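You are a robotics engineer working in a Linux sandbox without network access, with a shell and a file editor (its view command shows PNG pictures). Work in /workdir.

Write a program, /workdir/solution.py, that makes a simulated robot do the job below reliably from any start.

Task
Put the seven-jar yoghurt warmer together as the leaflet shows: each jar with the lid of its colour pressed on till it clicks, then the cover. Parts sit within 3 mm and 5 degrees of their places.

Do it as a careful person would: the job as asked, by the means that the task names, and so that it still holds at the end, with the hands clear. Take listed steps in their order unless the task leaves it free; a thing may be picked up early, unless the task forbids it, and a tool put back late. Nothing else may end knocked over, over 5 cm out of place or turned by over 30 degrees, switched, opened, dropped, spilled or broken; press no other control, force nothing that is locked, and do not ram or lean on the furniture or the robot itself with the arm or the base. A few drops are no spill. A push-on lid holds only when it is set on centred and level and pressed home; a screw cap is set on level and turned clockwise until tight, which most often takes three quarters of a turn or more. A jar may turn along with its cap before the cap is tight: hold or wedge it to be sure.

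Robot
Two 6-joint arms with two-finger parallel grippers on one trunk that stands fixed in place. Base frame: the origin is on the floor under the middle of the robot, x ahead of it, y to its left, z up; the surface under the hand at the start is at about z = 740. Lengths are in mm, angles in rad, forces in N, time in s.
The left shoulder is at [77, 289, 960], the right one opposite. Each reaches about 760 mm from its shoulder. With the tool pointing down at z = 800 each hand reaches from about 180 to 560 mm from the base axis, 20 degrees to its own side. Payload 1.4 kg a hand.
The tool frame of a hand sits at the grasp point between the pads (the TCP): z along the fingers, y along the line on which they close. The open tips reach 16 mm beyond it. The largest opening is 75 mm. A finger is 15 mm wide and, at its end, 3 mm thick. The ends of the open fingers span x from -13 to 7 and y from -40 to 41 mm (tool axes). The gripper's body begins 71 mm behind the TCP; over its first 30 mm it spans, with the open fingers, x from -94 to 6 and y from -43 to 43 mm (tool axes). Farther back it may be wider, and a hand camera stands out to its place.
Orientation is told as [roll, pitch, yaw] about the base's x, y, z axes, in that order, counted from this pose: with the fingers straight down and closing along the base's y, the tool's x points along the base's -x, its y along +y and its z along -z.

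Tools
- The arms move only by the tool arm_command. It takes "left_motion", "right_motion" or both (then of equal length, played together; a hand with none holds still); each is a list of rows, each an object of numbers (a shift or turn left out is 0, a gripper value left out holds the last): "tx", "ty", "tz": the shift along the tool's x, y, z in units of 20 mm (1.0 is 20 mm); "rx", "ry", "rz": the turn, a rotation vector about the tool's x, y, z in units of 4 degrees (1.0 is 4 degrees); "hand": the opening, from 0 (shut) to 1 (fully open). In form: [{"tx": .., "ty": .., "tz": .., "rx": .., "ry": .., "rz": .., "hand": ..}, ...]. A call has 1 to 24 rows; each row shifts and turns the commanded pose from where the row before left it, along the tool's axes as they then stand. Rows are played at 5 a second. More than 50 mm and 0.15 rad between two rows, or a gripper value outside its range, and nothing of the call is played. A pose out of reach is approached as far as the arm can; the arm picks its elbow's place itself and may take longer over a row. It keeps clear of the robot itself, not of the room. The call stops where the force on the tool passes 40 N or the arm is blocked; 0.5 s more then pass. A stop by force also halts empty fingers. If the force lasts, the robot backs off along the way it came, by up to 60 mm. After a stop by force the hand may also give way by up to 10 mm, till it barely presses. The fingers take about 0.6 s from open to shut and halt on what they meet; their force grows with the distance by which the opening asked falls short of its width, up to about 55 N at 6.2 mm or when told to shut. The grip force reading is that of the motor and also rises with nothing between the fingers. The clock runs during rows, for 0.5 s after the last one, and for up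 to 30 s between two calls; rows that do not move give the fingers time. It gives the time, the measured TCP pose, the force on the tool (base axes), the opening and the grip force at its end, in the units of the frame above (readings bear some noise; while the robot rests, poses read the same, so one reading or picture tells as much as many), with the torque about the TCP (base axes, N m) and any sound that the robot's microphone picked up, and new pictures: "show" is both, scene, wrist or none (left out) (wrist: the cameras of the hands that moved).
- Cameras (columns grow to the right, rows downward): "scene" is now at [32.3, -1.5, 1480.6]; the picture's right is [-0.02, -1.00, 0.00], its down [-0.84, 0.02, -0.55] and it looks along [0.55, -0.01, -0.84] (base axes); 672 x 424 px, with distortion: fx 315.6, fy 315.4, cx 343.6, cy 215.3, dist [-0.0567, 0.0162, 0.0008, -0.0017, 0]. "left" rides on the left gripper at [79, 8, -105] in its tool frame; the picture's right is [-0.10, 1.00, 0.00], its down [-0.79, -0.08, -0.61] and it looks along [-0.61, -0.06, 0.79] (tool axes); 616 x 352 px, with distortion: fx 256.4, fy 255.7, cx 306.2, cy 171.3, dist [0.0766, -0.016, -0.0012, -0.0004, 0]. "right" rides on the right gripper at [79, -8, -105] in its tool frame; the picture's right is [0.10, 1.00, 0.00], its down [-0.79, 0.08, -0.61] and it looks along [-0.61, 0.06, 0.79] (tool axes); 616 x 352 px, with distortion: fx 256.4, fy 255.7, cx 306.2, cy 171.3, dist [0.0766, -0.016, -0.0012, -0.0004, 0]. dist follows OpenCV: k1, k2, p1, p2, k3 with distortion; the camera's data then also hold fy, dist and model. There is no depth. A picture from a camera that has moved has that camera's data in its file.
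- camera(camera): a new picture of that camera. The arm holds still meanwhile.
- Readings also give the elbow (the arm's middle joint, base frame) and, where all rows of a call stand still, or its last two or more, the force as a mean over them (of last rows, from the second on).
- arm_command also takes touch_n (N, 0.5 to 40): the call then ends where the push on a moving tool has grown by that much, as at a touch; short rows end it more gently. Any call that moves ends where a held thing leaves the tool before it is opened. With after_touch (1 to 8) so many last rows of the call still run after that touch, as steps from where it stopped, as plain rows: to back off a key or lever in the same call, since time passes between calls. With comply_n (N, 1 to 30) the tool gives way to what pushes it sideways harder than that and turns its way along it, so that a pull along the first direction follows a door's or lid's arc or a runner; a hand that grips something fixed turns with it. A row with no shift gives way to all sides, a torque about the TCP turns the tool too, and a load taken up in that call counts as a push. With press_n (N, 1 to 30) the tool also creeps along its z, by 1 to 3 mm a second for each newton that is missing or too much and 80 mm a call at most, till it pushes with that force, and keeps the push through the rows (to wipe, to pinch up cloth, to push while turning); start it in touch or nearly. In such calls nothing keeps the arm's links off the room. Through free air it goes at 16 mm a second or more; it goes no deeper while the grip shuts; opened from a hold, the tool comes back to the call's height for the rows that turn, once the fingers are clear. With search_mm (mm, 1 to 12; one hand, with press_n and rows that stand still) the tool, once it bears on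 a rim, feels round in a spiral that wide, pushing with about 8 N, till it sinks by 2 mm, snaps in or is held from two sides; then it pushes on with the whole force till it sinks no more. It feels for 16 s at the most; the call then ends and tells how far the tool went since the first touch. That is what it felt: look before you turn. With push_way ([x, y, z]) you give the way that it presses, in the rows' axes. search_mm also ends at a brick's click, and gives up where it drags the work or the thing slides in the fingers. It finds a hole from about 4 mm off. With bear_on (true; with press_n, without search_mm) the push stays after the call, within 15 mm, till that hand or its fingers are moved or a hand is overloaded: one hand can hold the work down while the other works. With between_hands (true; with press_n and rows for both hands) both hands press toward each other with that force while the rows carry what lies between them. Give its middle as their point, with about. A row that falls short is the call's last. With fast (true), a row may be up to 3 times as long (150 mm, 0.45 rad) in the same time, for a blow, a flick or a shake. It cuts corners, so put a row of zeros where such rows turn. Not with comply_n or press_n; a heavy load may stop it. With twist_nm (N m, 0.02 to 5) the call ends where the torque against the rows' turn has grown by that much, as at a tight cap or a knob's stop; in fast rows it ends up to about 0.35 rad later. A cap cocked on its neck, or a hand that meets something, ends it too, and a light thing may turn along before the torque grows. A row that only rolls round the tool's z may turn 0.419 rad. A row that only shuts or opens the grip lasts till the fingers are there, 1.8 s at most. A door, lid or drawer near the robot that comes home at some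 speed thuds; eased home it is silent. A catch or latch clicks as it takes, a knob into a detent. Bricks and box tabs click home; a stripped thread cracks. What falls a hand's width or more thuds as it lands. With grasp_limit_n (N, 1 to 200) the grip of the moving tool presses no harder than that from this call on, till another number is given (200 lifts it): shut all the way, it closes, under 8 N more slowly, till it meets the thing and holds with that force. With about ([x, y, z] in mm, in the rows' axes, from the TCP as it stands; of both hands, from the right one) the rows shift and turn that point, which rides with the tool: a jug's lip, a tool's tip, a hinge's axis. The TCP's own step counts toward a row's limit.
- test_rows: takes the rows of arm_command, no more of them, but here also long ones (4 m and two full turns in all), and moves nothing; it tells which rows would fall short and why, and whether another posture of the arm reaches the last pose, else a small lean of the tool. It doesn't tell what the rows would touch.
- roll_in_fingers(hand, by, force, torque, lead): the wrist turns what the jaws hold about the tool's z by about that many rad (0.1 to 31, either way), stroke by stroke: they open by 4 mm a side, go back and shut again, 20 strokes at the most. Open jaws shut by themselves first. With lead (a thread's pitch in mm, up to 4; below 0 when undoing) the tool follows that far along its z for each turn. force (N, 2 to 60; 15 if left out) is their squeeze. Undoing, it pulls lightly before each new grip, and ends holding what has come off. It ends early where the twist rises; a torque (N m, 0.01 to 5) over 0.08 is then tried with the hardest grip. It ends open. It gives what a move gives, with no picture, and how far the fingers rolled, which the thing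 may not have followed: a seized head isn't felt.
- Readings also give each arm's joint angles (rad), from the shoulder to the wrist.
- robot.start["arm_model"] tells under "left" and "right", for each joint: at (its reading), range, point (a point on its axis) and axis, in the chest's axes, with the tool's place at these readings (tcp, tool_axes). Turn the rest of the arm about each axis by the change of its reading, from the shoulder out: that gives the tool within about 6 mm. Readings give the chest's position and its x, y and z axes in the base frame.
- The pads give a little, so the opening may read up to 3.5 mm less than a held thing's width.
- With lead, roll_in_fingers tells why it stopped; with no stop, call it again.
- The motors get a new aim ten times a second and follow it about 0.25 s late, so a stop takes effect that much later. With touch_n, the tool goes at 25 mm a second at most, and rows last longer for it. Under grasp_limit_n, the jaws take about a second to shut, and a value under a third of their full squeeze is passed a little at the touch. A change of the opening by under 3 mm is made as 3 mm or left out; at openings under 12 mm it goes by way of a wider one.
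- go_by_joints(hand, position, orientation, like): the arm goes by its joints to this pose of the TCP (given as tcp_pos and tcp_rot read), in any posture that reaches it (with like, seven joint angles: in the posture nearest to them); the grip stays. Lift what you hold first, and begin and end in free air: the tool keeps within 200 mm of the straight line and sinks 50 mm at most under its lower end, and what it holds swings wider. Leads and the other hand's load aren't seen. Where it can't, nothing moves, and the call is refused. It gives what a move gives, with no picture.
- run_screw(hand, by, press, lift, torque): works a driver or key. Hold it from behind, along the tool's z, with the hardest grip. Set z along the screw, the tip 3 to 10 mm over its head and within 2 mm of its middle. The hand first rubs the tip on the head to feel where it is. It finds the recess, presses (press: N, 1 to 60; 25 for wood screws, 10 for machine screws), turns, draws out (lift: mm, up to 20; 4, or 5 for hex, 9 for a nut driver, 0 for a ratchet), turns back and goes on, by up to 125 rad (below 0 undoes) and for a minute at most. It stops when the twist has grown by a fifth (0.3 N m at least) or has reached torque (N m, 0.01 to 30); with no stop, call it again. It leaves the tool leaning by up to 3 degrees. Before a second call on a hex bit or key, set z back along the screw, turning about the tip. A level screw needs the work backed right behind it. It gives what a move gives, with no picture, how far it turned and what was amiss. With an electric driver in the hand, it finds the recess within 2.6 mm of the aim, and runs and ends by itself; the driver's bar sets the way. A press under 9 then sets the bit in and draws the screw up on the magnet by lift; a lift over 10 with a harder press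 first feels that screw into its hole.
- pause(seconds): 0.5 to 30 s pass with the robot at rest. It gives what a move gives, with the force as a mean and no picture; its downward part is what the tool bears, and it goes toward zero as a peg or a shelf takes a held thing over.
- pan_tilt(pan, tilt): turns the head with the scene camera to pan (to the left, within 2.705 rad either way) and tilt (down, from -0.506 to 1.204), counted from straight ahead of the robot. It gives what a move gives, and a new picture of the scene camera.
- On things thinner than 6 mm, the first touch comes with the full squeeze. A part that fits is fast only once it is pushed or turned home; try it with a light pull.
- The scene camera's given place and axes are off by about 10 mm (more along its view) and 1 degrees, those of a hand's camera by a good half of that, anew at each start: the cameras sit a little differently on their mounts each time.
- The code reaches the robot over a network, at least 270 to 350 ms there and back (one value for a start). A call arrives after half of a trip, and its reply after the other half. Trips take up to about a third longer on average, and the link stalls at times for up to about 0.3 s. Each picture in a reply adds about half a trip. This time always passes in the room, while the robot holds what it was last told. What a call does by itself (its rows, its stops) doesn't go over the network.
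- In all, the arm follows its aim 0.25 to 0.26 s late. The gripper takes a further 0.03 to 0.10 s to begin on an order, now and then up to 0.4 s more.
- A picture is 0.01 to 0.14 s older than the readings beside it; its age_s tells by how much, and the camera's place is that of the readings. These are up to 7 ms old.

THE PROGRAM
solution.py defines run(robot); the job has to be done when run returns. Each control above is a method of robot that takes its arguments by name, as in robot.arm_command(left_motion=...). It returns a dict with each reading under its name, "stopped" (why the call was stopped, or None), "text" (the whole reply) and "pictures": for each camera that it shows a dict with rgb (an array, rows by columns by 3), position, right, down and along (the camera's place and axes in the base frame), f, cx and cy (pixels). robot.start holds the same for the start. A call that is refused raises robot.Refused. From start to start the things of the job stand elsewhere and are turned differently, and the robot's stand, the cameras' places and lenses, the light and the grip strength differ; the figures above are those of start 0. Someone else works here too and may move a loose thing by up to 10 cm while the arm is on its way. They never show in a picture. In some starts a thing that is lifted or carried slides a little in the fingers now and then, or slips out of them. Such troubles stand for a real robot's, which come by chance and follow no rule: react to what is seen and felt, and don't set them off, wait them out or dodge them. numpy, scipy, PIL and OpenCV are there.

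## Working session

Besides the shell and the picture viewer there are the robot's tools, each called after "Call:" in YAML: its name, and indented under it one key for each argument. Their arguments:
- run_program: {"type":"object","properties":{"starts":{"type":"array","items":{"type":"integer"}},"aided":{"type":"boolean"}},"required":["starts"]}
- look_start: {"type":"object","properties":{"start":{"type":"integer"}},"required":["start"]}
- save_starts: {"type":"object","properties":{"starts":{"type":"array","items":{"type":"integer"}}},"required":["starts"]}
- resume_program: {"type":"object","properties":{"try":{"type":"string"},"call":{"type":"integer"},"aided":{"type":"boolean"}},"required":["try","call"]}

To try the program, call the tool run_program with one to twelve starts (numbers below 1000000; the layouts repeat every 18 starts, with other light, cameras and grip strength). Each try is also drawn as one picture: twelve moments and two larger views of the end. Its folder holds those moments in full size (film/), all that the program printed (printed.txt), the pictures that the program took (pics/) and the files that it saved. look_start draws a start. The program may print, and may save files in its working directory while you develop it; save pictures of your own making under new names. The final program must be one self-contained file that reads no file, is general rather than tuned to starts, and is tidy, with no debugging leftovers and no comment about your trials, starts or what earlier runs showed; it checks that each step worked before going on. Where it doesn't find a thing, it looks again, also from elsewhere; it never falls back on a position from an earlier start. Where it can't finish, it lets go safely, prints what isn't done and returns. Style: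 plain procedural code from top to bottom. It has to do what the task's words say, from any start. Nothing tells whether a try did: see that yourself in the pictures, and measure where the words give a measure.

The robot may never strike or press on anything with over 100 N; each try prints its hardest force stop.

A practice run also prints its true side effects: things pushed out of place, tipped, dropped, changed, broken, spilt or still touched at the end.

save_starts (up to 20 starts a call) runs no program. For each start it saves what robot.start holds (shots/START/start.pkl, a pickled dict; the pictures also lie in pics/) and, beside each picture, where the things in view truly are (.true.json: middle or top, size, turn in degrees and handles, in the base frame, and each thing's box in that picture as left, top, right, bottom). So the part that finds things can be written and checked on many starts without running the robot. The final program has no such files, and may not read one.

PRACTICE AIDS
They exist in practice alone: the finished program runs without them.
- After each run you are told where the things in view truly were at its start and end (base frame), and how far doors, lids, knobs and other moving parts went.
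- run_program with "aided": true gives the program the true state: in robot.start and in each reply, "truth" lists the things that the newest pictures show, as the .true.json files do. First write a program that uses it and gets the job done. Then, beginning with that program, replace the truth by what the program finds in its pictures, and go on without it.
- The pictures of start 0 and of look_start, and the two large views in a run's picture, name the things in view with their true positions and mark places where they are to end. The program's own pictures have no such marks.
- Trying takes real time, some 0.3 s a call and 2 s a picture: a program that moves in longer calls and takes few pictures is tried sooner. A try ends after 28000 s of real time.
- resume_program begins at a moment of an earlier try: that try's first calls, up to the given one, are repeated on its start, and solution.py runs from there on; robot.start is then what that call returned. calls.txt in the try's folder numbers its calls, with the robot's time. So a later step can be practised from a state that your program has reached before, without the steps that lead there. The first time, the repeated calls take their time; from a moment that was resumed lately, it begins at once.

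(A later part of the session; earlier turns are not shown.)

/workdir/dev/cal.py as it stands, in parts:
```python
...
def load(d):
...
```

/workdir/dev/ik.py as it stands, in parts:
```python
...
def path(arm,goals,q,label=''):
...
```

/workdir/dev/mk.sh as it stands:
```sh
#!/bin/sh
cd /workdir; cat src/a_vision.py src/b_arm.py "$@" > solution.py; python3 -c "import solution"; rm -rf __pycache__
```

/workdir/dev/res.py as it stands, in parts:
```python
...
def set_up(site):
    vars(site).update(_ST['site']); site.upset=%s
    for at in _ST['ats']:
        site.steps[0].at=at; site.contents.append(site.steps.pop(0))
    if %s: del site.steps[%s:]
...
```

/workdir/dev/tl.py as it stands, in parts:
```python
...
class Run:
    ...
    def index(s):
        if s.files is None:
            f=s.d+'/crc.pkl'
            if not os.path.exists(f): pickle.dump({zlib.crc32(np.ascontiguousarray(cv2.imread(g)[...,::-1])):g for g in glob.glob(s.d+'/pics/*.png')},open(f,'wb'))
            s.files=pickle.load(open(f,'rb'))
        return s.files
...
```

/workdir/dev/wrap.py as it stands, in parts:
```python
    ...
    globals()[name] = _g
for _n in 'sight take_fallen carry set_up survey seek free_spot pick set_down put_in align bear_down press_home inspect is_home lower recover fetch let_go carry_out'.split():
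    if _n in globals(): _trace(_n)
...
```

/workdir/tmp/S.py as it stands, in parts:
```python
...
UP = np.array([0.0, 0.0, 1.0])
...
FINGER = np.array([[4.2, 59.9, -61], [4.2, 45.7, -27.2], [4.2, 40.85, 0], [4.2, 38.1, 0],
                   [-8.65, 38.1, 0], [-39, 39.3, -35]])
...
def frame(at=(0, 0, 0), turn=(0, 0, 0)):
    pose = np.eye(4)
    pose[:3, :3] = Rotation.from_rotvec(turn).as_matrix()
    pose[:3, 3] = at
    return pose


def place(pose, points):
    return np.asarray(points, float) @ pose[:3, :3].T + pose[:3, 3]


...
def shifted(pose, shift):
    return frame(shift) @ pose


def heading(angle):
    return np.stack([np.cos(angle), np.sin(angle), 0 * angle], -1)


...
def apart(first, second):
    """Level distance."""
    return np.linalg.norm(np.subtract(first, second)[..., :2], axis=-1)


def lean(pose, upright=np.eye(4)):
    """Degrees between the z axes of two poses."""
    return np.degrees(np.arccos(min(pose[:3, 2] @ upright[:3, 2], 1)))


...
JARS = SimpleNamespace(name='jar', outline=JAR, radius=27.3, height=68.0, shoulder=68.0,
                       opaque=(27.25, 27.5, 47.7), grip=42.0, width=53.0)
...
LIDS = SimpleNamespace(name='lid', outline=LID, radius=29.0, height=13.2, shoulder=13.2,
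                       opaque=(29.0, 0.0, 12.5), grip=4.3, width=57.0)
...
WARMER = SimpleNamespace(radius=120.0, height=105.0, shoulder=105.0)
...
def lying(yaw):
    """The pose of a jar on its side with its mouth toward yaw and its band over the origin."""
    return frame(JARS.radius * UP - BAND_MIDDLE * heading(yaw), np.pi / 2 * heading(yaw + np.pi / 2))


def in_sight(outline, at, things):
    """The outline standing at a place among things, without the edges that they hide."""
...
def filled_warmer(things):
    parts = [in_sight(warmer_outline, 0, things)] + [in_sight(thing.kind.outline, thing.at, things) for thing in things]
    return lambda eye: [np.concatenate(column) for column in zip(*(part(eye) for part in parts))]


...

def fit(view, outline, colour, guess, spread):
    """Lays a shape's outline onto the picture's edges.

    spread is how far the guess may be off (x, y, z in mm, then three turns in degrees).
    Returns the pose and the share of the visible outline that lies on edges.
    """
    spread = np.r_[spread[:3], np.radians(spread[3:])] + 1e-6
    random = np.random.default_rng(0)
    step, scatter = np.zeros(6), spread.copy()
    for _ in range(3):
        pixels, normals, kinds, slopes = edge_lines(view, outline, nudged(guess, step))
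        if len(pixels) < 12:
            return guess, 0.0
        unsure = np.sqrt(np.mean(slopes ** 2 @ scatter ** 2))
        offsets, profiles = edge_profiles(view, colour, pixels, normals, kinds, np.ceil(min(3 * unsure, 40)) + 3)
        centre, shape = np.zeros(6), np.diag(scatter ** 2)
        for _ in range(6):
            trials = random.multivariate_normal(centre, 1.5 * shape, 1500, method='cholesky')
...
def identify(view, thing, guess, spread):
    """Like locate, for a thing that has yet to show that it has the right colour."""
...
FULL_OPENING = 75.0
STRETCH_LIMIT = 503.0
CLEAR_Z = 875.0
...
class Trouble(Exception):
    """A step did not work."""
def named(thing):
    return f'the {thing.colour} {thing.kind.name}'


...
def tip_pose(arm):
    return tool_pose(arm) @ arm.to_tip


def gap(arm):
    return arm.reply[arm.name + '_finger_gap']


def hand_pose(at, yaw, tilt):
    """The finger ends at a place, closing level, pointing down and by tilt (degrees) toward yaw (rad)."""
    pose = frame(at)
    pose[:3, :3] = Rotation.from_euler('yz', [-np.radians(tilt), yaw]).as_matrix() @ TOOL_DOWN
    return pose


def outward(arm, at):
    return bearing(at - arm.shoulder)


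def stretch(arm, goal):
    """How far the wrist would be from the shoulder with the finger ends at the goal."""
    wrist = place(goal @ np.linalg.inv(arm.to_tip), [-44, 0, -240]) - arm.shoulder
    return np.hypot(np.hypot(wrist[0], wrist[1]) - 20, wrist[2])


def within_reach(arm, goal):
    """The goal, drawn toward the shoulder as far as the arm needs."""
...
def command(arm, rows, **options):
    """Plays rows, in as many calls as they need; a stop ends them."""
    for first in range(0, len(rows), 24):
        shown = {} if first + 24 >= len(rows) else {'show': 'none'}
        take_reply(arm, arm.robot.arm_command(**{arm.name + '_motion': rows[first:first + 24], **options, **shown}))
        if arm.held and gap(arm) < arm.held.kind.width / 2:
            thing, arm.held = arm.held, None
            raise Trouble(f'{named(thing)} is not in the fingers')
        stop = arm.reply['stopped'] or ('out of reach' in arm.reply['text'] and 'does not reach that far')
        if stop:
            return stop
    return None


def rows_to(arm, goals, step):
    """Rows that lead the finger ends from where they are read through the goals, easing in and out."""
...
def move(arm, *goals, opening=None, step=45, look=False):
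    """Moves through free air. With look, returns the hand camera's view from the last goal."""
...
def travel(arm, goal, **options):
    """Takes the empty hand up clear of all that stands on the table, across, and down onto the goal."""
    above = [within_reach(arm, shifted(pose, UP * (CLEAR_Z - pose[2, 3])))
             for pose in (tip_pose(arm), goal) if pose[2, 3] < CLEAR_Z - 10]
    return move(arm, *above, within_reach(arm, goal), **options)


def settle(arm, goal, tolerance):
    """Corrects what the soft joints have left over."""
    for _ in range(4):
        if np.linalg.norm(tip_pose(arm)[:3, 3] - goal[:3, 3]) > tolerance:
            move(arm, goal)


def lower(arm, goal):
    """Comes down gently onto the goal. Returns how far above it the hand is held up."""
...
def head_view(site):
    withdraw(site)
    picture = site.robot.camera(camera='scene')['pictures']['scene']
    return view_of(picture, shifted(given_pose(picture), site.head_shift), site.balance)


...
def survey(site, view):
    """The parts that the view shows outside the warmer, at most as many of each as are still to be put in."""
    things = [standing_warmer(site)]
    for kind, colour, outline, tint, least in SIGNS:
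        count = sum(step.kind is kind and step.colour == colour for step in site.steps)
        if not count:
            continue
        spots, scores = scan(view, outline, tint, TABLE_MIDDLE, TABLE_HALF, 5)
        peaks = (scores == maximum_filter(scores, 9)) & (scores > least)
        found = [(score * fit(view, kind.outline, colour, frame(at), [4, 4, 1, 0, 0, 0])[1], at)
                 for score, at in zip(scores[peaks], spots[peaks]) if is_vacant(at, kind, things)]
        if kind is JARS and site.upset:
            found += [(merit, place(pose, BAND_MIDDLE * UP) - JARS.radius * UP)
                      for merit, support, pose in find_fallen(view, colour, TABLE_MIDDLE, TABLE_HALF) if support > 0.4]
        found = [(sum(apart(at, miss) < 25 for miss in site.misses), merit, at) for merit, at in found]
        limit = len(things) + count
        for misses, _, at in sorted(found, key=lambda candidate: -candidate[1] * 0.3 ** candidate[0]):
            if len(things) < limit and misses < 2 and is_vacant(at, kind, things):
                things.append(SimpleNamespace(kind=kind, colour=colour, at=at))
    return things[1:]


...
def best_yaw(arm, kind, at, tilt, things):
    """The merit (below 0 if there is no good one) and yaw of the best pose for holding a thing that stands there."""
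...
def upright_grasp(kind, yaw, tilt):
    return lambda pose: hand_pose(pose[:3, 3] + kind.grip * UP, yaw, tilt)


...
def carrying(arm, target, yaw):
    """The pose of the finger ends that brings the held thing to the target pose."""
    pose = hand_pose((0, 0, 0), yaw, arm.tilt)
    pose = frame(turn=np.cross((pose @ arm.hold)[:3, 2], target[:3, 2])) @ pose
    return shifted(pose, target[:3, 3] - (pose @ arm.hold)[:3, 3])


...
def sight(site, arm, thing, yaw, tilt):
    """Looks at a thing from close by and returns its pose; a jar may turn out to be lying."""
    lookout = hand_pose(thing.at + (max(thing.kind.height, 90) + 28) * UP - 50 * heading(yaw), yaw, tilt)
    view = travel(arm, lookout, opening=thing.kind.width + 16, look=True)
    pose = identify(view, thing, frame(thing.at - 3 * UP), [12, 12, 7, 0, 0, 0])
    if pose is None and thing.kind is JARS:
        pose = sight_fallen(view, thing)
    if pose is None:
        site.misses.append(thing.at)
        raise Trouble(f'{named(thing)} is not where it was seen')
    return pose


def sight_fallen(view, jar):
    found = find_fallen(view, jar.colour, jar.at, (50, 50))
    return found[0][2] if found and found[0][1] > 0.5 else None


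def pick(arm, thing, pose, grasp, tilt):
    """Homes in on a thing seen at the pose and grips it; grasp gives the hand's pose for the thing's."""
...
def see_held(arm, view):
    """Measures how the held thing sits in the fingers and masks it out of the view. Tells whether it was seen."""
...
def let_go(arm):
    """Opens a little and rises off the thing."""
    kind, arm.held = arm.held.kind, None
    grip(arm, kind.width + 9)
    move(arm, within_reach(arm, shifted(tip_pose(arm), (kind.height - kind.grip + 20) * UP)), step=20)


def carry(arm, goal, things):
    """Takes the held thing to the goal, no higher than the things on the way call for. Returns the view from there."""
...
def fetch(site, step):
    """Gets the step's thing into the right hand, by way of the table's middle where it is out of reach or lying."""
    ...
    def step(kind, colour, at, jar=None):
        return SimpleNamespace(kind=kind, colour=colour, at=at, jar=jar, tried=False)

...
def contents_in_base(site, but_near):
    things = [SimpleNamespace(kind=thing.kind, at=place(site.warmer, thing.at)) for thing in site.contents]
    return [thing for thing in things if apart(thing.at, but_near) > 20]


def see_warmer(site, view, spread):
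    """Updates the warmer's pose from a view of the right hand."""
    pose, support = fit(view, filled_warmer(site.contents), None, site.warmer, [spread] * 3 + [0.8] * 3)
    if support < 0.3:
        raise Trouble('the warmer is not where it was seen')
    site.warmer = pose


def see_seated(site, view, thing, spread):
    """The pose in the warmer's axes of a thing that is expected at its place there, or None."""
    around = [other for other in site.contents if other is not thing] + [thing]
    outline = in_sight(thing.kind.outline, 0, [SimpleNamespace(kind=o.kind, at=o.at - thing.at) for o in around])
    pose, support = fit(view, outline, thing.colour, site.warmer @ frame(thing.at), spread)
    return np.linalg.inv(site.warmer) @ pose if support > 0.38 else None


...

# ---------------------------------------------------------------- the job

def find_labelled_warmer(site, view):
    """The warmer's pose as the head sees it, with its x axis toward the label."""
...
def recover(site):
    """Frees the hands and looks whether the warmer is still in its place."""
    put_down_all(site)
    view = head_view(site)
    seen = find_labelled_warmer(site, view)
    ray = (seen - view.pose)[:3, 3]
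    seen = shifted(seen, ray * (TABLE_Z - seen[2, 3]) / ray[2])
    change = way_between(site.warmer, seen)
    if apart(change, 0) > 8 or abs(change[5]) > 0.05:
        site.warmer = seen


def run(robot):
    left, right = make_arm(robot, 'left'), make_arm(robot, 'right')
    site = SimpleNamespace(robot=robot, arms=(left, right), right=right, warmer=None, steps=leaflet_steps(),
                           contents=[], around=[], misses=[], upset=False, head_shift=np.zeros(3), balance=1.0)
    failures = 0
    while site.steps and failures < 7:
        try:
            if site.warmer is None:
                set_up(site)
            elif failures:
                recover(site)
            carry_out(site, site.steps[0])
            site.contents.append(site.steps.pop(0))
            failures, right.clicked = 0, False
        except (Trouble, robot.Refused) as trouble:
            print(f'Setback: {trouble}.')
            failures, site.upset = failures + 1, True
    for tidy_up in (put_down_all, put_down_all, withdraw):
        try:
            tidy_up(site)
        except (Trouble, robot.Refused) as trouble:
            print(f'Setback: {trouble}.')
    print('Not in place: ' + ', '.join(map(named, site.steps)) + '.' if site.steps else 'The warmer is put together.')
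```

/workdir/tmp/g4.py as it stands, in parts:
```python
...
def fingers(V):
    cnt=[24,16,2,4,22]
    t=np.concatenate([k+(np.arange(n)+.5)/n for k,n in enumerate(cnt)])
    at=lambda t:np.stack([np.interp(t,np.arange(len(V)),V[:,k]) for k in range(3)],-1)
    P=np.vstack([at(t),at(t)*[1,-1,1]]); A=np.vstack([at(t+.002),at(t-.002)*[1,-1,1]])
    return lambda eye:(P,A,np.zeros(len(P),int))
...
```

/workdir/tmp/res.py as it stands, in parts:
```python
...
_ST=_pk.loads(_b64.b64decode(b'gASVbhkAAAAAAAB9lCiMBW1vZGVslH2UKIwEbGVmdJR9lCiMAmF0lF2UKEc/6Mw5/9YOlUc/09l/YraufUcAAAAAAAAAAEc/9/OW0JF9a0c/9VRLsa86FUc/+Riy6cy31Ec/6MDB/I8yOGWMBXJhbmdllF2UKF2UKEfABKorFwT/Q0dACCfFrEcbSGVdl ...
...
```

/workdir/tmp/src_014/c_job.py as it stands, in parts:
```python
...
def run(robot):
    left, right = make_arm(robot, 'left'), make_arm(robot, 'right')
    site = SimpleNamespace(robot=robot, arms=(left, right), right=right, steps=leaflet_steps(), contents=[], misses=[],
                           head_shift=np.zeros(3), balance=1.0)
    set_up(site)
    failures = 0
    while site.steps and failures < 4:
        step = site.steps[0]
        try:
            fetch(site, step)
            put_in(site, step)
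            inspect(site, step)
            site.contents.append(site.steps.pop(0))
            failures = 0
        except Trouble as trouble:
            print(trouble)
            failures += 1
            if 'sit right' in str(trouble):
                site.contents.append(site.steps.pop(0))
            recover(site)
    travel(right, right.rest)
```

```bash
cd /workdir && python3 - <<'E'
import re
def sub(f,a,b):
    s=open(f).read(); assert s.count(a)==1,(f,a,s.count(a)); open(f,'w').write(s.replace(a,b))
A,B,C='src/a_vision.py','src/b_arm.py','src/c_job.py'
sub(A,'''def fit(view, outline, colour, guess, spread):''','''def fit(view, outline, colour, guess, spread, search=True):''')
sub(A,'''    spread is how far the guess may be off (x, y, z in mm, then three turns in degrees).
''','''    spread is how far the guess may be off (x, y, z in mm, then three turns in degrees).
    Without search, only the edges next to the guess are used.
''')
sub(A,'''    step, scatter = np.zeros(6), spread.copy()
    for _ in range(3):''','''    step, scatter = np.zeros(6), spread.copy()
    for _ in range(3 if search else 0):''')
sub(B,'''        if arm.held and gap(arm) < arm.held.kind.width / 2:
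            thing, arm.held = arm.held, None
            raise Trouble(f'{named(thing)} is not in the fingers')
        stop = arm.reply['stopped'] or ('out of reach' in arm.reply['text'] and 'does not reach that far')
''','''        stop = arm.reply['stopped'] or ('out of reach' in arm.reply['text'] and 'does not reach that far')
        if arm.held and (gap(arm) < arm.held.kind.width / 2 or 'left the tool' in str(stop)):
            thing, arm.held = arm.held, None
            raise Trouble(f'{named(thing)} is not in the fingers')
''')
sub(B,'''def hand_pose(at, yaw, tilt):''','''def push(arm):
    return arm.reply[arm.name + '_ft_force'][2]


def hand_pose(at, yaw, tilt):''')
sub(C,'''        if kind is JARS and site.upset:''','''        if kind is JARS and (len(found) < count or site.misses):''')
sub(C,'''    return lambda pose: hand_pose(pose[:3, 3] + kind.grip * UP, yaw, tilt)''','''    return lambda pose: frame(pose[:3, 3], np.cross(UP, pose[:3, 2])) @ hand_pose(kind.grip * UP, yaw, tilt)''')
sub(C,'''    if pose is None and thing.kind is JARS:
        pose = sight_fallen(view, thing)
''','''    if pose is None and thing.kind is JARS:
        pose = sight_fallen(view, thing)
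    elif pose is None:
        pose = identify(view, thing, frame(thing.at + 4 * UP), [12, 12, 9, 9, 9, 0])
''')
sub(C,'''a jar may turn out to be lying."""''','''a jar may turn out to be lying, a lid to be leaning."""''')
s=open(C).read()
i=s.index('def see_seated('); j=s.index('# ---------------------------------------------------------------- the job')
new='''def see_seated(site, view, thing, spread, search=True):
    """The pose in the warmer's axes of a thing that is expected at its place there, or None."""
    around = [other for other in site.contents if other is not thing] + [thing]
    outline = in_sight(thing.kind.outline, 0, [SimpleNamespace(kind=o.kind, at=o.at - thing.at) for o in around])
    pose, support = fit(view, outline, thing.colour, site.warmer @ frame(thing.at), spread, search)
    return np.linalg.inv(site.warmer) @ pose if support > (0.38 if search else 0.3) else None


def see_both(site, view, spread):
    """Measures the held thing and the warmer in one view."""
    arm = site.right
    if not see_held(arm, view) or lean(hand_pose((0, 0, 0), 0, arm.tilt) @ arm.hold) > 8:
        raise Trouble(f'{named(arm.held)} has shifted in the fingers')
    see_warmer(site, view, spread)


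def held_pose(arm, axes):
    return np.linalg.inv(axes) @ tip_pose(arm) @ arm.hold


def sits_right(step, pose):
    if pose is None:
        return False
    return apart(pose[:3, 3], step.at) < 3.5 and abs(pose[2, 3] - step.at[2]) < 3.5 and lean(pose) < 4.5


def align(site, step, yaw, rise, tolerance, offset=(0, 0, 0)):
    """Holds the thing over its place, and corrects by sight until it is centred. Returns the pose to come down to."""
    arm = site.right
    target = shifted(site.warmer @ frame(step.at), offset)
    for _ in range(6):
        view = move(arm, carrying(arm, target @ frame(rise * UP), yaw), step=20, look=True)
        see_both(site, view, 2)
        seen = see_seated(site, view, step.jar, [1.5, 1.5, 0.5, 0, 0, 0], search=False) if step.jar else None
        if seen is not None:
            step.at[:2] = seen[:2, 3]
        target = shifted(site.warmer @ frame(step.at), offset)
        if apart(held_pose(arm, target)[:3, 3], 0) < tolerance:
            break
    return target


def slip_over(arm, target, yaw):
    """Lowers the lid in short steps. Tells whether it has gone over the jar's neck and not landed on the rim."""
    for _ in range(7):
        rise = held_pose(arm, target)[2, 3]
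        if rise < 2.3 or push(arm) > 9:
            break
        command(arm, rows_to(arm, [carrying(arm, target @ frame(max(rise - 4.5, 0) * UP), yaw)], 6))
    return held_pose(arm, target)[2, 3] < 2.3


def bear_down(arm, pose, limit):
    """Pushes down at the pose, harder and harder, until a lid clicks or the push has reached the limit; eases off."""
    played = []
    for _ in range(12):
        if arm.clicked or push(arm) > limit:
            break
        rows = rows_to(arm, [shifted(pose, (tip_pose(arm)[2, 3] - pose[2, 3] - 4) * UP)], 6)
        if command(arm, rows):
            return
        played += rows
    if played:
        command(arm, [{key: -sum(row[key] for row in played) / 4 for key in played[0]} for _ in range(4)])


def put_lid_on(site, step, yaw):
    """Sets the held lid on its jar and presses it; one that catches on the rim is lifted and tried a little aside."""
    arm = site.right
    for ahead, aside in ((0.5, 0), (2, 0), (-1.3, 0), (0.5, 1.5), (0.5, -1.5)):
        target = align(site, step, yaw, 13, 0.9, place(frame(turn=yaw * UP), (ahead, aside, 0)))
        if slip_over(arm, target, yaw):
            bear_down(arm, carrying(arm, target, yaw), 27)
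            if arm.clicked:
                return
            see_both(site, move(arm, look=True), 2)
            if sits_right(step, held_pose(arm, site.warmer)):
                return
        move(arm, shifted(tip_pose(arm), 16 * UP), step=10)
    raise Trouble(f'{named(step)} does not go over its jar')


def put_in(site, step):
    """Carries the held thing to its place in the warmer and lets go of it there."""
    arm = site.right
    target = site.warmer @ frame(step.at)
    yaw = best_yaw(arm, step.kind, target[:3, 3], arm.tilt, contents_in_base(site, target[:3, 3]))[1]
    over = step.at * [1, 1, 0] + (WARMER.height + 18) * UP
    short_of_it = carrying(arm, frame(place(site.warmer, over) - 35 * heading(yaw)), yaw)
    step.tried = True
    see_both(site, carry(arm, short_of_it, site.around), 5)
    move(arm, within_reach(arm, carrying(arm, site.warmer @ frame(over), yaw)))
    if step.kind is LIDS:
        put_lid_on(site, step, yaw)
    else:
        target = align(site, step, yaw, 27 if step.kind is JARS else 16, 1.2)
        if lower(arm, carrying(arm, target @ frame(-2 * UP), yaw)) > 7:
            raise Trouble(f'{named(step)} does not go down into its place')
    let_go(arm)


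def inspect(site, step):
    """Looks at the step's place. Returns the pose of its thing in the warmer's axes, or None if it is not there."""
    arm = site.right
    at = place(site.warmer, step.at)
    yaw = outward(arm, at)
    lookout = hand_pose(at * [1, 1, 0] + (CLEAR_Z + step.kind.grip / 2) * UP - 30 * heading(yaw), yaw, 22)
    view = travel(arm, lookout, opening=FULL_OPENING, look=True)
    see_warmer(site, view, 3)
    pose = see_seated(site, view, step, [2, 2, 3, 2, 2, 0])
    if sits_right(step, pose):
        level = see_seated(site, view, step, [2, 2, 0.2, 0, 0, 0])
        return level if sits_right(step, level) else pose
    pose = identify(view, step, site.warmer @ frame(step.at + 8 * UP), [10, 10, 8, 8, 8, 0])
    return None if pose is None else np.linalg.inv(site.warmer) @ pose


def press_home(site, pose):
    """Presses the middle of a lid that lies on its jar with the shut fingers."""
    arm = site.right
    top = place(site.warmer @ pose, LIDS.height * UP)
    for tilt in range(15, 42, 2):
        touch = hand_pose(top, outward(arm, top), tilt) @ frame(-FINGER[2] * [1, 0, 0])
        if stretch(arm, shifted(touch, 30 * UP)) < STRETCH_LIMIT - 5:
            break
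    move(arm, shifted(touch, 25 * UP), opening=0)
    settle(arm, shifted(touch, 6 * UP), 1.5)
    bear_down(arm, touch, 31)
    move(arm, shifted(touch, 30 * UP), step=20)


def is_home(site, step, pose):
    """Tells whether the thing seen at this pose sits right; a lid must have clicked, and is pressed if it has not."""
    if step.kind is not LIDS:
        return sits_right(step, pose)
    if sits_right(step, pose) and not site.right.clicked:
        press_home(site, pose)
    return site.right.clicked


def carry_out(site, step):
    """Brings the step's thing to its place, going on from wherever an earlier attempt has left it."""
    arm, target = site.right, place(site.warmer, step.at)
    for _ in range(4):
        pose = inspect(site, step) if step.tried and not arm.clicked else None
        if is_home(site, step, pose):
            step.at[:2] = step.at[:2] if pose is None else pose[:2, 3]
            return
        if pose is None:
            fetch(site, step)
        else:
            thing = SimpleNamespace(kind=step.kind, colour=step.colour, at=place(site.warmer, pose[:3, 3]))
            yaw = best_yaw(arm, step.kind, thing.at, 22, contents_in_base(site, target))[1]
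            move(arm, opening=step.kind.width + 12)
            pick(arm, thing, site.warmer @ pose, upright_grasp(step.kind, yaw, 22), 22)
        put_in(site, step)
    raise Trouble(f'{named(step)} does not sit right')


'''
open(C,'w').write(s[:i]+new+s[j:])
sub(C,'''    view = head_view(site)
    seen = find_labelled_warmer(site, view)
    ray =''','''    view = head_view(site)
    seen, support = fit(view, filled_warmer(site.contents), None, site.warmer, [3, 3, 3, 1, 1, 1])
    if support > 0.4 and apart(seen[:3, 3], site.warmer[:3, 3]) < 8:
        return
    seen = find_labelled_warmer(site, view)
    ray =''')
sub(C,"misses=[], upset=False, ","misses=[], ")
sub(C,"failures, right.clicked = 0, False","failures, site.misses, right.clicked = 0, [], False")
sub(C,"failures, site.upset = failures + 1, True","failures += 1")
E
cat > tmp/v5.py <<'E'
import sys; sys.path[:0]=['/workdir/dev','/workdir/tmp']
from tl import *
import S
from types import SimpleNamespace as N
KIND={'jar':S.JARS,'lid':S.LIDS,'cover':S.COVER}
for d in ('runs/018_start4','runs/018_start1','runs/018_start21','runs/015_start12'):
    R=Run(d); E=pickle.load(open(d+'/ev.pkl','rb')); out=[]
    for e in E:
        if e['name']=='survey':
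            site=e['args'][0]; fs=[f for f in R.fits if f['call']==e['first'] and 'survey' in f['by']]
            if not fs or R.log[e['first']][0]!='camera': continue
            v=R.view(fs[0]); C=[N(kind=KIND[c['kind']],at=c['at']) for c in site['contents']]
            if len(C) not in (0,3,7,10,12,14): continue
            p,s=S.fit(v,S.filled_warmer(C),None,site['warmer'],[3,3,3,1,1,1]); p2,s2=S.fit(v,S.filled_warmer(C),None,shifted(site['warmer'],[25,20,0]),[3,3,3,1,1,1])
            out.append('%d:%.2f/%.1f(%.2f)'%(len(C),s,apart(p[:3,3],site['warmer'][:3,3]),s2))
    print(d,*out)
E
dev/mk.sh src/c_job.py && cp solution.py tmp/S.py && python3 tmp/v5.py
```

```text
runs/018_start4 0:0.75/0.4(0.17) 0:0.75/1.0(0.20) 0:0.75/1.8(0.16) 3:0.58/2.5(0.24) 7:0.55/2.7(0.26) 10:0.61/1.6(0.22) 12:0.61/2.5(0.20)
runs/018_start1 0:0.70/0.6(0.13) 3:0.57/1.1(0.25) 7:0.54/3.1(0.28) 7:0.54/3.2(0.27) 7:0.51/2.6(0.26)
runs/018_start21 0:0.71/1.6(0.15) 3:0.62/3.8(0.23) 7:0.56/5.0(0.35)
runs/015_start12 0:0.72/0.9(0.13) 10:0.51/0.3(0.29) 10:0.52/0.2(0.28)
```

```bash
cd /workdir && python3 - <<'E'
def sub(f,a,b):
    s=open(f).read(); assert s.count(a)==1,(f,a,s.count(a)); open(f,'w').write(s.replace(a,b))
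C='src/c_job.py'
sub(C,'''    step.tried = True
    see_both(site, carry(arm, short_of_it, site.around), 5)
''','''    see_both(site, carry(arm, short_of_it, site.around), 5)
    step.tried = True
''')
sub(C,'''        if pose is None:
            fetch(site, step)
''','''        if pose is None:
            step.tried = False
            fetch(site, step)
''')
sub(C,'''        level = see_seated(site, view, step, [2, 2, 0.2, 0, 0, 0])
        return level if sits_right(step, level) else pose
    pose = identify(view, step, site.warmer @ frame(step.at + 8 * UP), [10, 10, 8, 8, 8, 0])
    return None if pose is None else np.linalg.inv(site.warmer) @ pose
''','''        level = see_seated(site, view, step, [2, 2, 0.2, 0, 0, 0])
        return level if sits_right(step, level) else pose
    askew = identify(view, step, site.warmer @ frame(step.at + 8 * UP), [10, 10, 8, 8, 8, 0])
    return pose if askew is None else np.linalg.inv(site.warmer) @ askew
''')
sub('dev/wrap.py',"put_in align bear_down","put_in put_lid_on slip_over align bear_down")
sub('dev/res.py',"vars(site).update(_ST['site']); site.upset=%s","vars(site).update(_ST['site']); site.misses+=[np.zeros(3)]*%s")
E
dev/mk.sh src/c_job.py dev/wrap.py
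```

```text
(no output)
```

Call:
run_program:
  starts: [1,0,25,26,27,31]
  aided: true

```text
start 1: the program ran to its end; ended at 791 s after 338 calls; force stops 0; side effects: none; picture: runs/020_start1/film.png
truly, at the start (base frame, mm): jar warmer middle [535.0, -154.0, 769.0], turned -82.0 degrees; white banded jar middle [425.0, -343.0, 784.0], turned -90.0 degrees; red banded jar middle [425.0, -421.0, 784.0], turned -90.0 degrees; green banded jar middle [520.0, -343.0, 784.0], turned -90.0 degrees; red banded jar middle [425.0, -499.0, 784.0], turned -90.0 degrees; green banded jar middle [520.0, -421.0, 784.0], turned -90.0 degrees; red banded jar middle [615.0, -343.0, 784.0], turned -90.0 degrees; green banded jar middle [615.0, -421.0, 784.0], turned -90.0 degrees; warmer cover middle [494.0, 299.0, 797.0], turned -104.0 degrees; white snap lid middle [520.0, -499.0, 756.0], turned -90.0 degrees; red snap lid middle [425.0, -577.0, 756.0], turned -90.0 degrees; green snap lid middle [520.0, -577.0, 756.0], turned -90.0 degrees; red snap lid middle [425.0, 467.0, 756.0], turned -104.0 degrees; green snap lid middle [615.0, -577.0, 756.0], turned -90.0 degrees; red snap lid middle [615.0, -499.0, 756.0], turned -90.0 degrees; green snap lid middle [635.0, 414.0, 756.0], turned -104.0 degrees
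truly, at the end (base frame, mm): jar warmer middle [535.0, -154.0, 769.0], turned -82.0 degrees; white banded jar middle [538.0, -154.0, 806.0], turned -58.0 degrees; red banded jar middle [511.0, -221.0, 806.0], turned -63.0 degrees; green banded jar middle [466.0, -163.0, 806.0], turned -72.0 degrees; red banded jar middle [608.0, -144.0, 806.0], turned -46.0 degrees; green banded jar middle [580.0, -211.0, 806.0], turned -81.0 degrees; red banded jar middle [494.0, -98.0, 806.0], turned -75.0 degrees; green banded jar middle [564.0, -88.0, 806.0], turned -59.0 degrees; warmer cover middle [537.0, -154.0, 835.0], turned -179.0 degrees; white snap lid middle [538.0, -154.0, 837.0], turned -49.0 degrees; red snap lid middle [511.0, -221.0, 837.0], turned -43.0 degrees; green snap lid middle [466.0, -163.0, 837.0], turned -50.0 degrees; red snap lid middle [494.0, -98.0, 837.0], turned 157.0 degrees; green snap lid middle [580.0, -211.0, 837.0], turned -53.0 degrees; red snap lid middle [608.0, -144.0, 837.0], turned -64.0 degrees; green snap lid middle [564.0, -88.0, 837.0], turned -155.0 degrees
Setback: the green jar has moved.
The warmer is put together.
cpu 86 calls 339

start 0: the program ran to its end; ended at 852 s after 390 calls; force stops 0; side effects: none; picture: runs/020_start0/film.png
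truly, at the start (base frame, mm): jar warmer middle [513.0, -122.0, 769.0], turned -104.0 degrees; white banded jar middle [425.0, -343.0, 784.0], turned -90.0 degrees; red banded jar middle [425.0, -421.0, 784.0], turned -90.0 degrees; green banded jar middle [520.0, -343.0, 784.0], turned -90.0 degrees; red banded jar middle [425.0, -499.0, 784.0], turned -90.0 degrees; green banded jar middle [520.0, -421.0, 784.0], turned -90.0 degrees; red banded jar middle [615.0, -343.0, 784.0], turned -90.0 degrees; green banded jar middle [615.0, -421.0, 784.0], turned -90.0 degrees; warmer cover middle [512.0, 327.0, 797.0], turned -93.0 degrees; white snap lid middle [520.0, -499.0, 756.0], turned -90.0 degrees; red snap lid middle [425.0, -577.0, 756.0], turned -90.0 degrees; green snap lid middle [520.0, -577.0, 756.0], turned -90.0 degrees; red snap lid middle [411.0, 478.0, 756.0], turned -93.0 degrees; green snap lid middle [615.0, -577.0, 756.0], turned -90.0 degrees; red snap lid middle [615.0, -499.0, 756.0], turned -90.0 degrees; green snap lid middle [627.0, 467.0, 756.0], turned -93.0 degrees
truly, at the end (base frame, mm): jar warmer middle [513.0, -122.0, 769.0], turned -104.0 degrees; white banded jar middle [515.0, -124.0, 806.0], turned -56.0 degrees; red banded jar middle [465.0, -174.0, 806.0], turned -53.0 degrees; green banded jar middle [446.0, -105.0, 806.0], turned -99.0 degrees; red banded jar middle [585.0, -141.0, 806.0], turned -45.0 degrees; green banded jar middle [535.0, -192.0, 806.0], turned -52.0 degrees; red banded jar middle [494.0, -54.0, 806.0], turned -16.0 degrees; green banded jar middle [565.0, -72.0, 806.0], turned -73.0 degrees; warmer cover middle [512.0, 327.0, 797.0], turned -93.0 degrees; white snap lid middle [515.0, -124.0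, 837.0], turned -9.0 degrees; red snap lid middle [465.0, -174.0, 837.0], turned -10.0 degrees; green snap lid middle [316.0, 72.0, 746.0], turned -4.0 degrees; red snap lid middle [494.0, -54.0, 837.0], turned -167.0 degrees; green snap lid middle [615.0, -577.0, 756.0], turned -90.0 degrees; red snap lid middle [585.0, -141.0, 837.0], turned -83.0 degrees; green snap lid middle [627.0, 467.0, 756.0], turned -93.0 degrees
Setback: the green lid has shifted in the fingers.
Setback: the green lid has moved.
Setback: the green lid has shifted in the fingers.
Setback: the green lid has moved.
Setback: the green lid has moved.
Setback: the green lid has moved.
Setback: the green lid has moved.
Not in place: the green lid, the green lid, the green lid, the blue cover.
cpu 93 calls 391

start 25: the program ran to its end; ended at 785 s after 334 calls; force stops 0; side effects: none; picture: runs/020_start25/film.png
truly, at the start (base frame, mm): jar warmer middle [486.0, -149.0, 769.0], turned -79.0 degrees; white banded jar middle [425.0, -343.0, 784.0], turned -90.0 degrees; red banded jar middle [425.0, -421.0, 784.0], turned -90.0 degrees; green banded jar middle [520.0, -343.0, 784.0], turned -90.0 degrees; red banded jar middle [425.0, -499.0, 784.0], turned -90.0 degrees; green banded jar middle [520.0, -421.0, 784.0], turned -90.0 degrees; red banded jar middle [615.0, -343.0, 784.0], turned -90.0 degrees; green banded jar middle [615.0, -421.0, 784.0], turned -90.0 degrees; warmer cover middle [485.0, 331.0, 797.0], turned -90.0 degrees; white snap lid middle [520.0, -499.0, 756.0], turned -90.0 degrees; red snap lid middle [425.0, -577.0, 756.0], turned -90.0 degrees; green snap lid middle [520.0, -577.0, 756.0], turned -90.0 degrees; red snap lid middle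 [378.0, 478.0, 756.0], turned -90.0 degrees; green snap lid middle [615.0, -577.0, 756.0], turned -90.0 degrees; red snap lid middle [615.0, -499.0, 756.0], turned -90.0 degrees; green snap lid middle [594.0, 476.0, 756.0], turned -90.0 degrees
truly, at the end (base frame, mm): jar warmer middle [486.0, -149.0, 769.0], turned -79.0 degrees; white banded jar middle [488.0, -149.0, 806.0], turned -62.0 degrees; red banded jar middle [463.0, -217.0, 806.0], turned -61.0 degrees; green banded jar middle [417.0, -162.0, 806.0], turned -75.0 degrees; red banded jar middle [559.0, -136.0, 806.0], turned -42.0 degrees; green banded jar middle [534.0, -203.0, 806.0], turned -77.0 degrees; red banded jar middle [441.0, -94.0, 806.0], turned -70.0 degrees; green banded jar middle [511.0, -80.0, 806.0], turned -51.0 degrees; warmer cover middle [489.0, -148.0, 835.0], turned -174.0 degrees; white snap lid middle [488.0, -149.0, 837.0], turned -56.0 degrees; red snap lid middle [463.0, -217.0, 837.0], turned -34.0 degrees; green snap lid middle [417.0, -162.0, 837.0], turned -45.0 degrees; red snap lid middle [441.0, -94.0, 837.0], turned 151.0 degrees; green snap lid middle [534.0, -203.0, 837.0], turned -51.0 degrees; red snap lid middle [559.0, -136.0, 837.0], turned -61.0 degrees; green snap lid middle [511.0, -80.0, 837.0], turned 166.0 degrees
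The warmer is put together.
cpu 86 calls 335

start 26: the program ran to its end; ended at 629 s after 212 calls; force stops 0; side effects: none; picture: runs/020_start26/film.png
truly, at the start (base frame, mm): jar warmer middle [534.0, -134.0, 769.0], turned -75.0 degrees; white banded jar middle [425.0, -343.0, 784.0], turned -90.0 degrees; red banded jar middle [425.0, -421.0, 784.0], turned -90.0 degrees; green banded jar middle [520.0, -343.0, 784.0], turned -90.0 degrees; red banded jar middle [425.0, -499.0, 784.0], turned -90.0 degrees; green banded jar middle [520.0, -421.0, 784.0], turned -90.0 degrees; red banded jar middle [615.0, -343.0, 784.0], turned -90.0 degrees; green banded jar middle [615.0, -421.0, 784.0], turned -90.0 degrees; warmer cover middle [509.0, 294.0, 797.0], turned -81.0 degrees; white snap lid middle [520.0, -499.0, 756.0], turned -90.0 degrees; red snap lid middle [425.0, -577.0, 756.0], turned -90.0 degrees; green snap lid middle [520.0, -577.0, 756.0], turned -90.0 degrees; red snap lid middle [379.0, 421.0, 756.0], turned -81.0 degrees; green snap lid middle [615.0, -577.0, 756.0], turned -90.0 degrees; red snap lid middle [615.0, -499.0, 756.0], turned -90.0 degrees; green snap lid middle [592.0, 456.0, 756.0], turned -81.0 degrees
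truly, at the end (base frame, mm): jar warmer middle [534.0, -133.0, 769.0], turned -75.0 degrees; white banded jar middle [535.0, -133.0, 806.0], turned -56.0 degrees; red banded jar middle [517.0, -203.0, 806.0], turned -54.0 degrees; green banded jar middle [467.0, -152.0, 806.0], turned -69.0 degrees; red banded jar middle [605.0, -115.0, 806.0], turned -42.0 degrees; green banded jar middle [586.0, -183.0, 806.0], turned -72.0 degrees; red banded jar middle [483.0, -83.0, 806.0], turned -61.0 degrees; green banded jar middle [554.0, -64.0, 806.0], turned -42.0 degrees; warmer cover middle [509.0, 294.0, 797.0], turned -81.0 degrees; white snap lid middle [327.0, 71.0, 746.0], turned 0.0 degrees; red snap lid middle [425.0, -577.0, 756.0], turned -90.0 degrees; green snap lid middle [520.0, -577.0, 756.0], turned -90.0 degrees; red snap lid middle [379.0, 421.0, 756.0], turned -81.0 degrees; green snap lid middle [615.0, -577.0, 756.0], turned -90.0 degrees; red snap lid middle [615.0, -499.0, 756.0], turned -90.0 degrees; green snap lid middle [592.0, 456.0, 756.0], turned -81.0 degrees
Setback: the red jar has moved.
Setback: the red jar is not where it was seen.
Setback: the red jar is not where it was seen.
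Setback: the white lid has shifted in the fingers.
Setback: the white lid has moved.
Setback: the white lid has moved.
Setback: the white lid has moved.
Setback: the fingers have not closed squarely on the white lid.
Setback: the white lid has moved.
Setback: the white lid has moved.
Not in place: the white lid, the red lid, the red lid, the red lid, the green lid, the green lid, the green lid, the blue cover.
cpu 175 calls 213

start 27: the program ran to its end; ended at 811 s after 347 calls; force stops 0; side effects: none; picture: runs/020_start27/film.png
truly, at the start (base frame, mm): jar warmer middle [496.0, -134.0, 769.0], turned -102.0 degrees; white banded jar middle [425.0, -343.0, 784.0], turned -90.0 degrees; red banded jar middle [425.0, -421.0, 784.0], turned -90.0 degrees; green banded jar middle [520.0, -343.0, 784.0], turned -90.0 degrees; red banded jar middle [425.0, -499.0, 784.0], turned -90.0 degrees; green banded jar middle [520.0, -421.0, 784.0], turned -90.0 degrees; red banded jar middle [615.0, -343.0, 784.0], turned -90.0 degrees; green banded jar middle [615.0, -421.0, 784.0], turned -90.0 degrees; warmer cover middle [512.0, 280.0, 797.0], turned -88.0 degrees; white snap lid middle [520.0, -499.0, 756.0], turned -90.0 degrees; red snap lid middle [425.0, -577.0, 756.0], turned -90.0 degrees; green snap lid middle [520.0, -577.0, 756.0], turned -90.0 degrees; red snap lid middle [399.0, 423.0, 756.0], turned -88.0 degrees; green snap lid middle [615.0, -577.0, 756.0], turned -90.0 degrees; red snap lid middle [615.0, -499.0, 756.0], turned -90.0 degrees; green snap lid middle [615.0, 429.0, 756.0], turned -88.0 degrees
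truly, at the end (base frame, mm): jar warmer middle [496.0, -134.0, 769.0], turned -102.0 degrees; white banded jar middle [499.0, -134.0, 806.0], turned -62.0 degrees; red banded jar middle [450.0, -189.0, 806.0], turned -56.0 degrees; green banded jar middle [427.0, -119.0, 806.0], turned -88.0 degrees; red banded jar middle [568.0, -148.0, 806.0], turned -45.0 degrees; green banded jar middle [520.0, -203.0, 806.0], turned -48.0 degrees; red banded jar middle [476.0, -65.0, 806.0], turned -21.0 degrees; green banded jar middle [546.0, -80.0, 806.0], turned -68.0 degrees; warmer cover middle [498.0, -135.0, 835.0], turned -165.0 degrees; white snap lid middle [499.0, -134.0, 837.0], turned -15.0 degrees; red snap lid middle [450.0, -189.0, 837.0], turned -6.0 degrees; green snap lid middle [427.0, -119.0, 837.0], turned -12.0 degrees; red snap lid middle [476.0, -65.0, 837.0], turned -156.0 degrees; green snap lid middle [520.0, -203.0, 837.0], turned -76.0 degrees; red snap lid middle [568.0, -148.0, 837.0], turned -79.0 degrees; green snap lid middle [546.0, -80.0, 837.0], turned -94.0 degrees
Setback: the green jar has moved.
The warmer is put together.
cpu 89 calls 348

start 31: the program ran to its end; ended at 853 s after 372 calls; force stops 0; side effects: none; picture: runs/020_start31/film.png
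truly, at the start (base frame, mm): jar warmer middle [501.0, -78.0, 769.0], turned -108.0 degrees; white banded jar middle [425.0, -293.0, 784.0], turned -90.0 degrees; red banded jar middle [425.0, -371.0, 784.0], turned -90.0 degrees; green banded jar middle [520.0, -293.0, 784.0], turned -90.0 degrees; red banded jar middle [425.0, -449.0, 784.0], turned -90.0 degrees; green banded jar middle [520.0, -371.0, 784.0], turned -90.0 degrees; red banded jar middle [615.0, -293.0, 784.0], turned -90.0 degrees; green banded jar middle [615.0, -371.0, 784.0], turned -90.0 degrees; warmer cover middle [507.0, 325.0, 797.0], turned -95.0 degrees; white snap lid middle [520.0, -449.0, 756.0], turned -90.0 degrees; red snap lid middle [425.0, -527.0, 756.0], turned -90.0 degrees; green snap lid middle [520.0, -527.0, 756.0], turned -90.0 degrees; red snap lid middle [412.0, 480.0, 756.0], turned -95.0 degrees; green snap lid middle [615.0, -527.0, 756.0], turned -90.0 degrees; red snap lid middle [615.0, -449.0, 756.0], turned -90.0 degrees; green snap lid middle [627.0, 462.0, 756.0], turned -95.0 degrees
truly, at the end (base frame, mm): jar warmer middle [501.0, -78.0, 769.0], turned -108.0 degrees; white banded jar middle [503.0, -79.0, 806.0], turned -104.0 degrees; red banded jar middle [448.0, -126.0, 806.0], turned -65.0 degrees; green banded jar middle [435.0, -57.0, 806.0], turned -98.0 degrees; red banded jar middle [571.0, -102.0, 806.0], turned -48.0 degrees; green banded jar middle [516.0, -150.0, 806.0], turned -64.0 degrees; red banded jar middle [488.0, -9.0, 806.0], turned -23.0 degrees; green banded jar middle [556.0, -31.0, 806.0], turned -79.0 degrees; warmer cover middle [502.0, -80.0, 835.0], turned -168.0 degrees; white snap lid middle [503.0, -79.0,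 837.0], turned -15.0 degrees; red snap lid middle [448.0, -126.0, 837.0], turned -19.0 degrees; green snap lid middle [435.0, -57.0, 837.0], turned -25.0 degrees; red snap lid middle [488.0, -9.0, 837.0], turned -174.0 degrees; green snap lid middle [516.0, -150.0, 837.0], turned -25.0 degrees; red snap lid middle [571.0, -102.0, 837.0], turned -34.0 degrees; green snap lid middle [556.0, -31.0, 837.0], turned -151.0 degrees
Setback: the red jar is not where it was seen.
The warmer is put together.
cpu 118 calls 373
```

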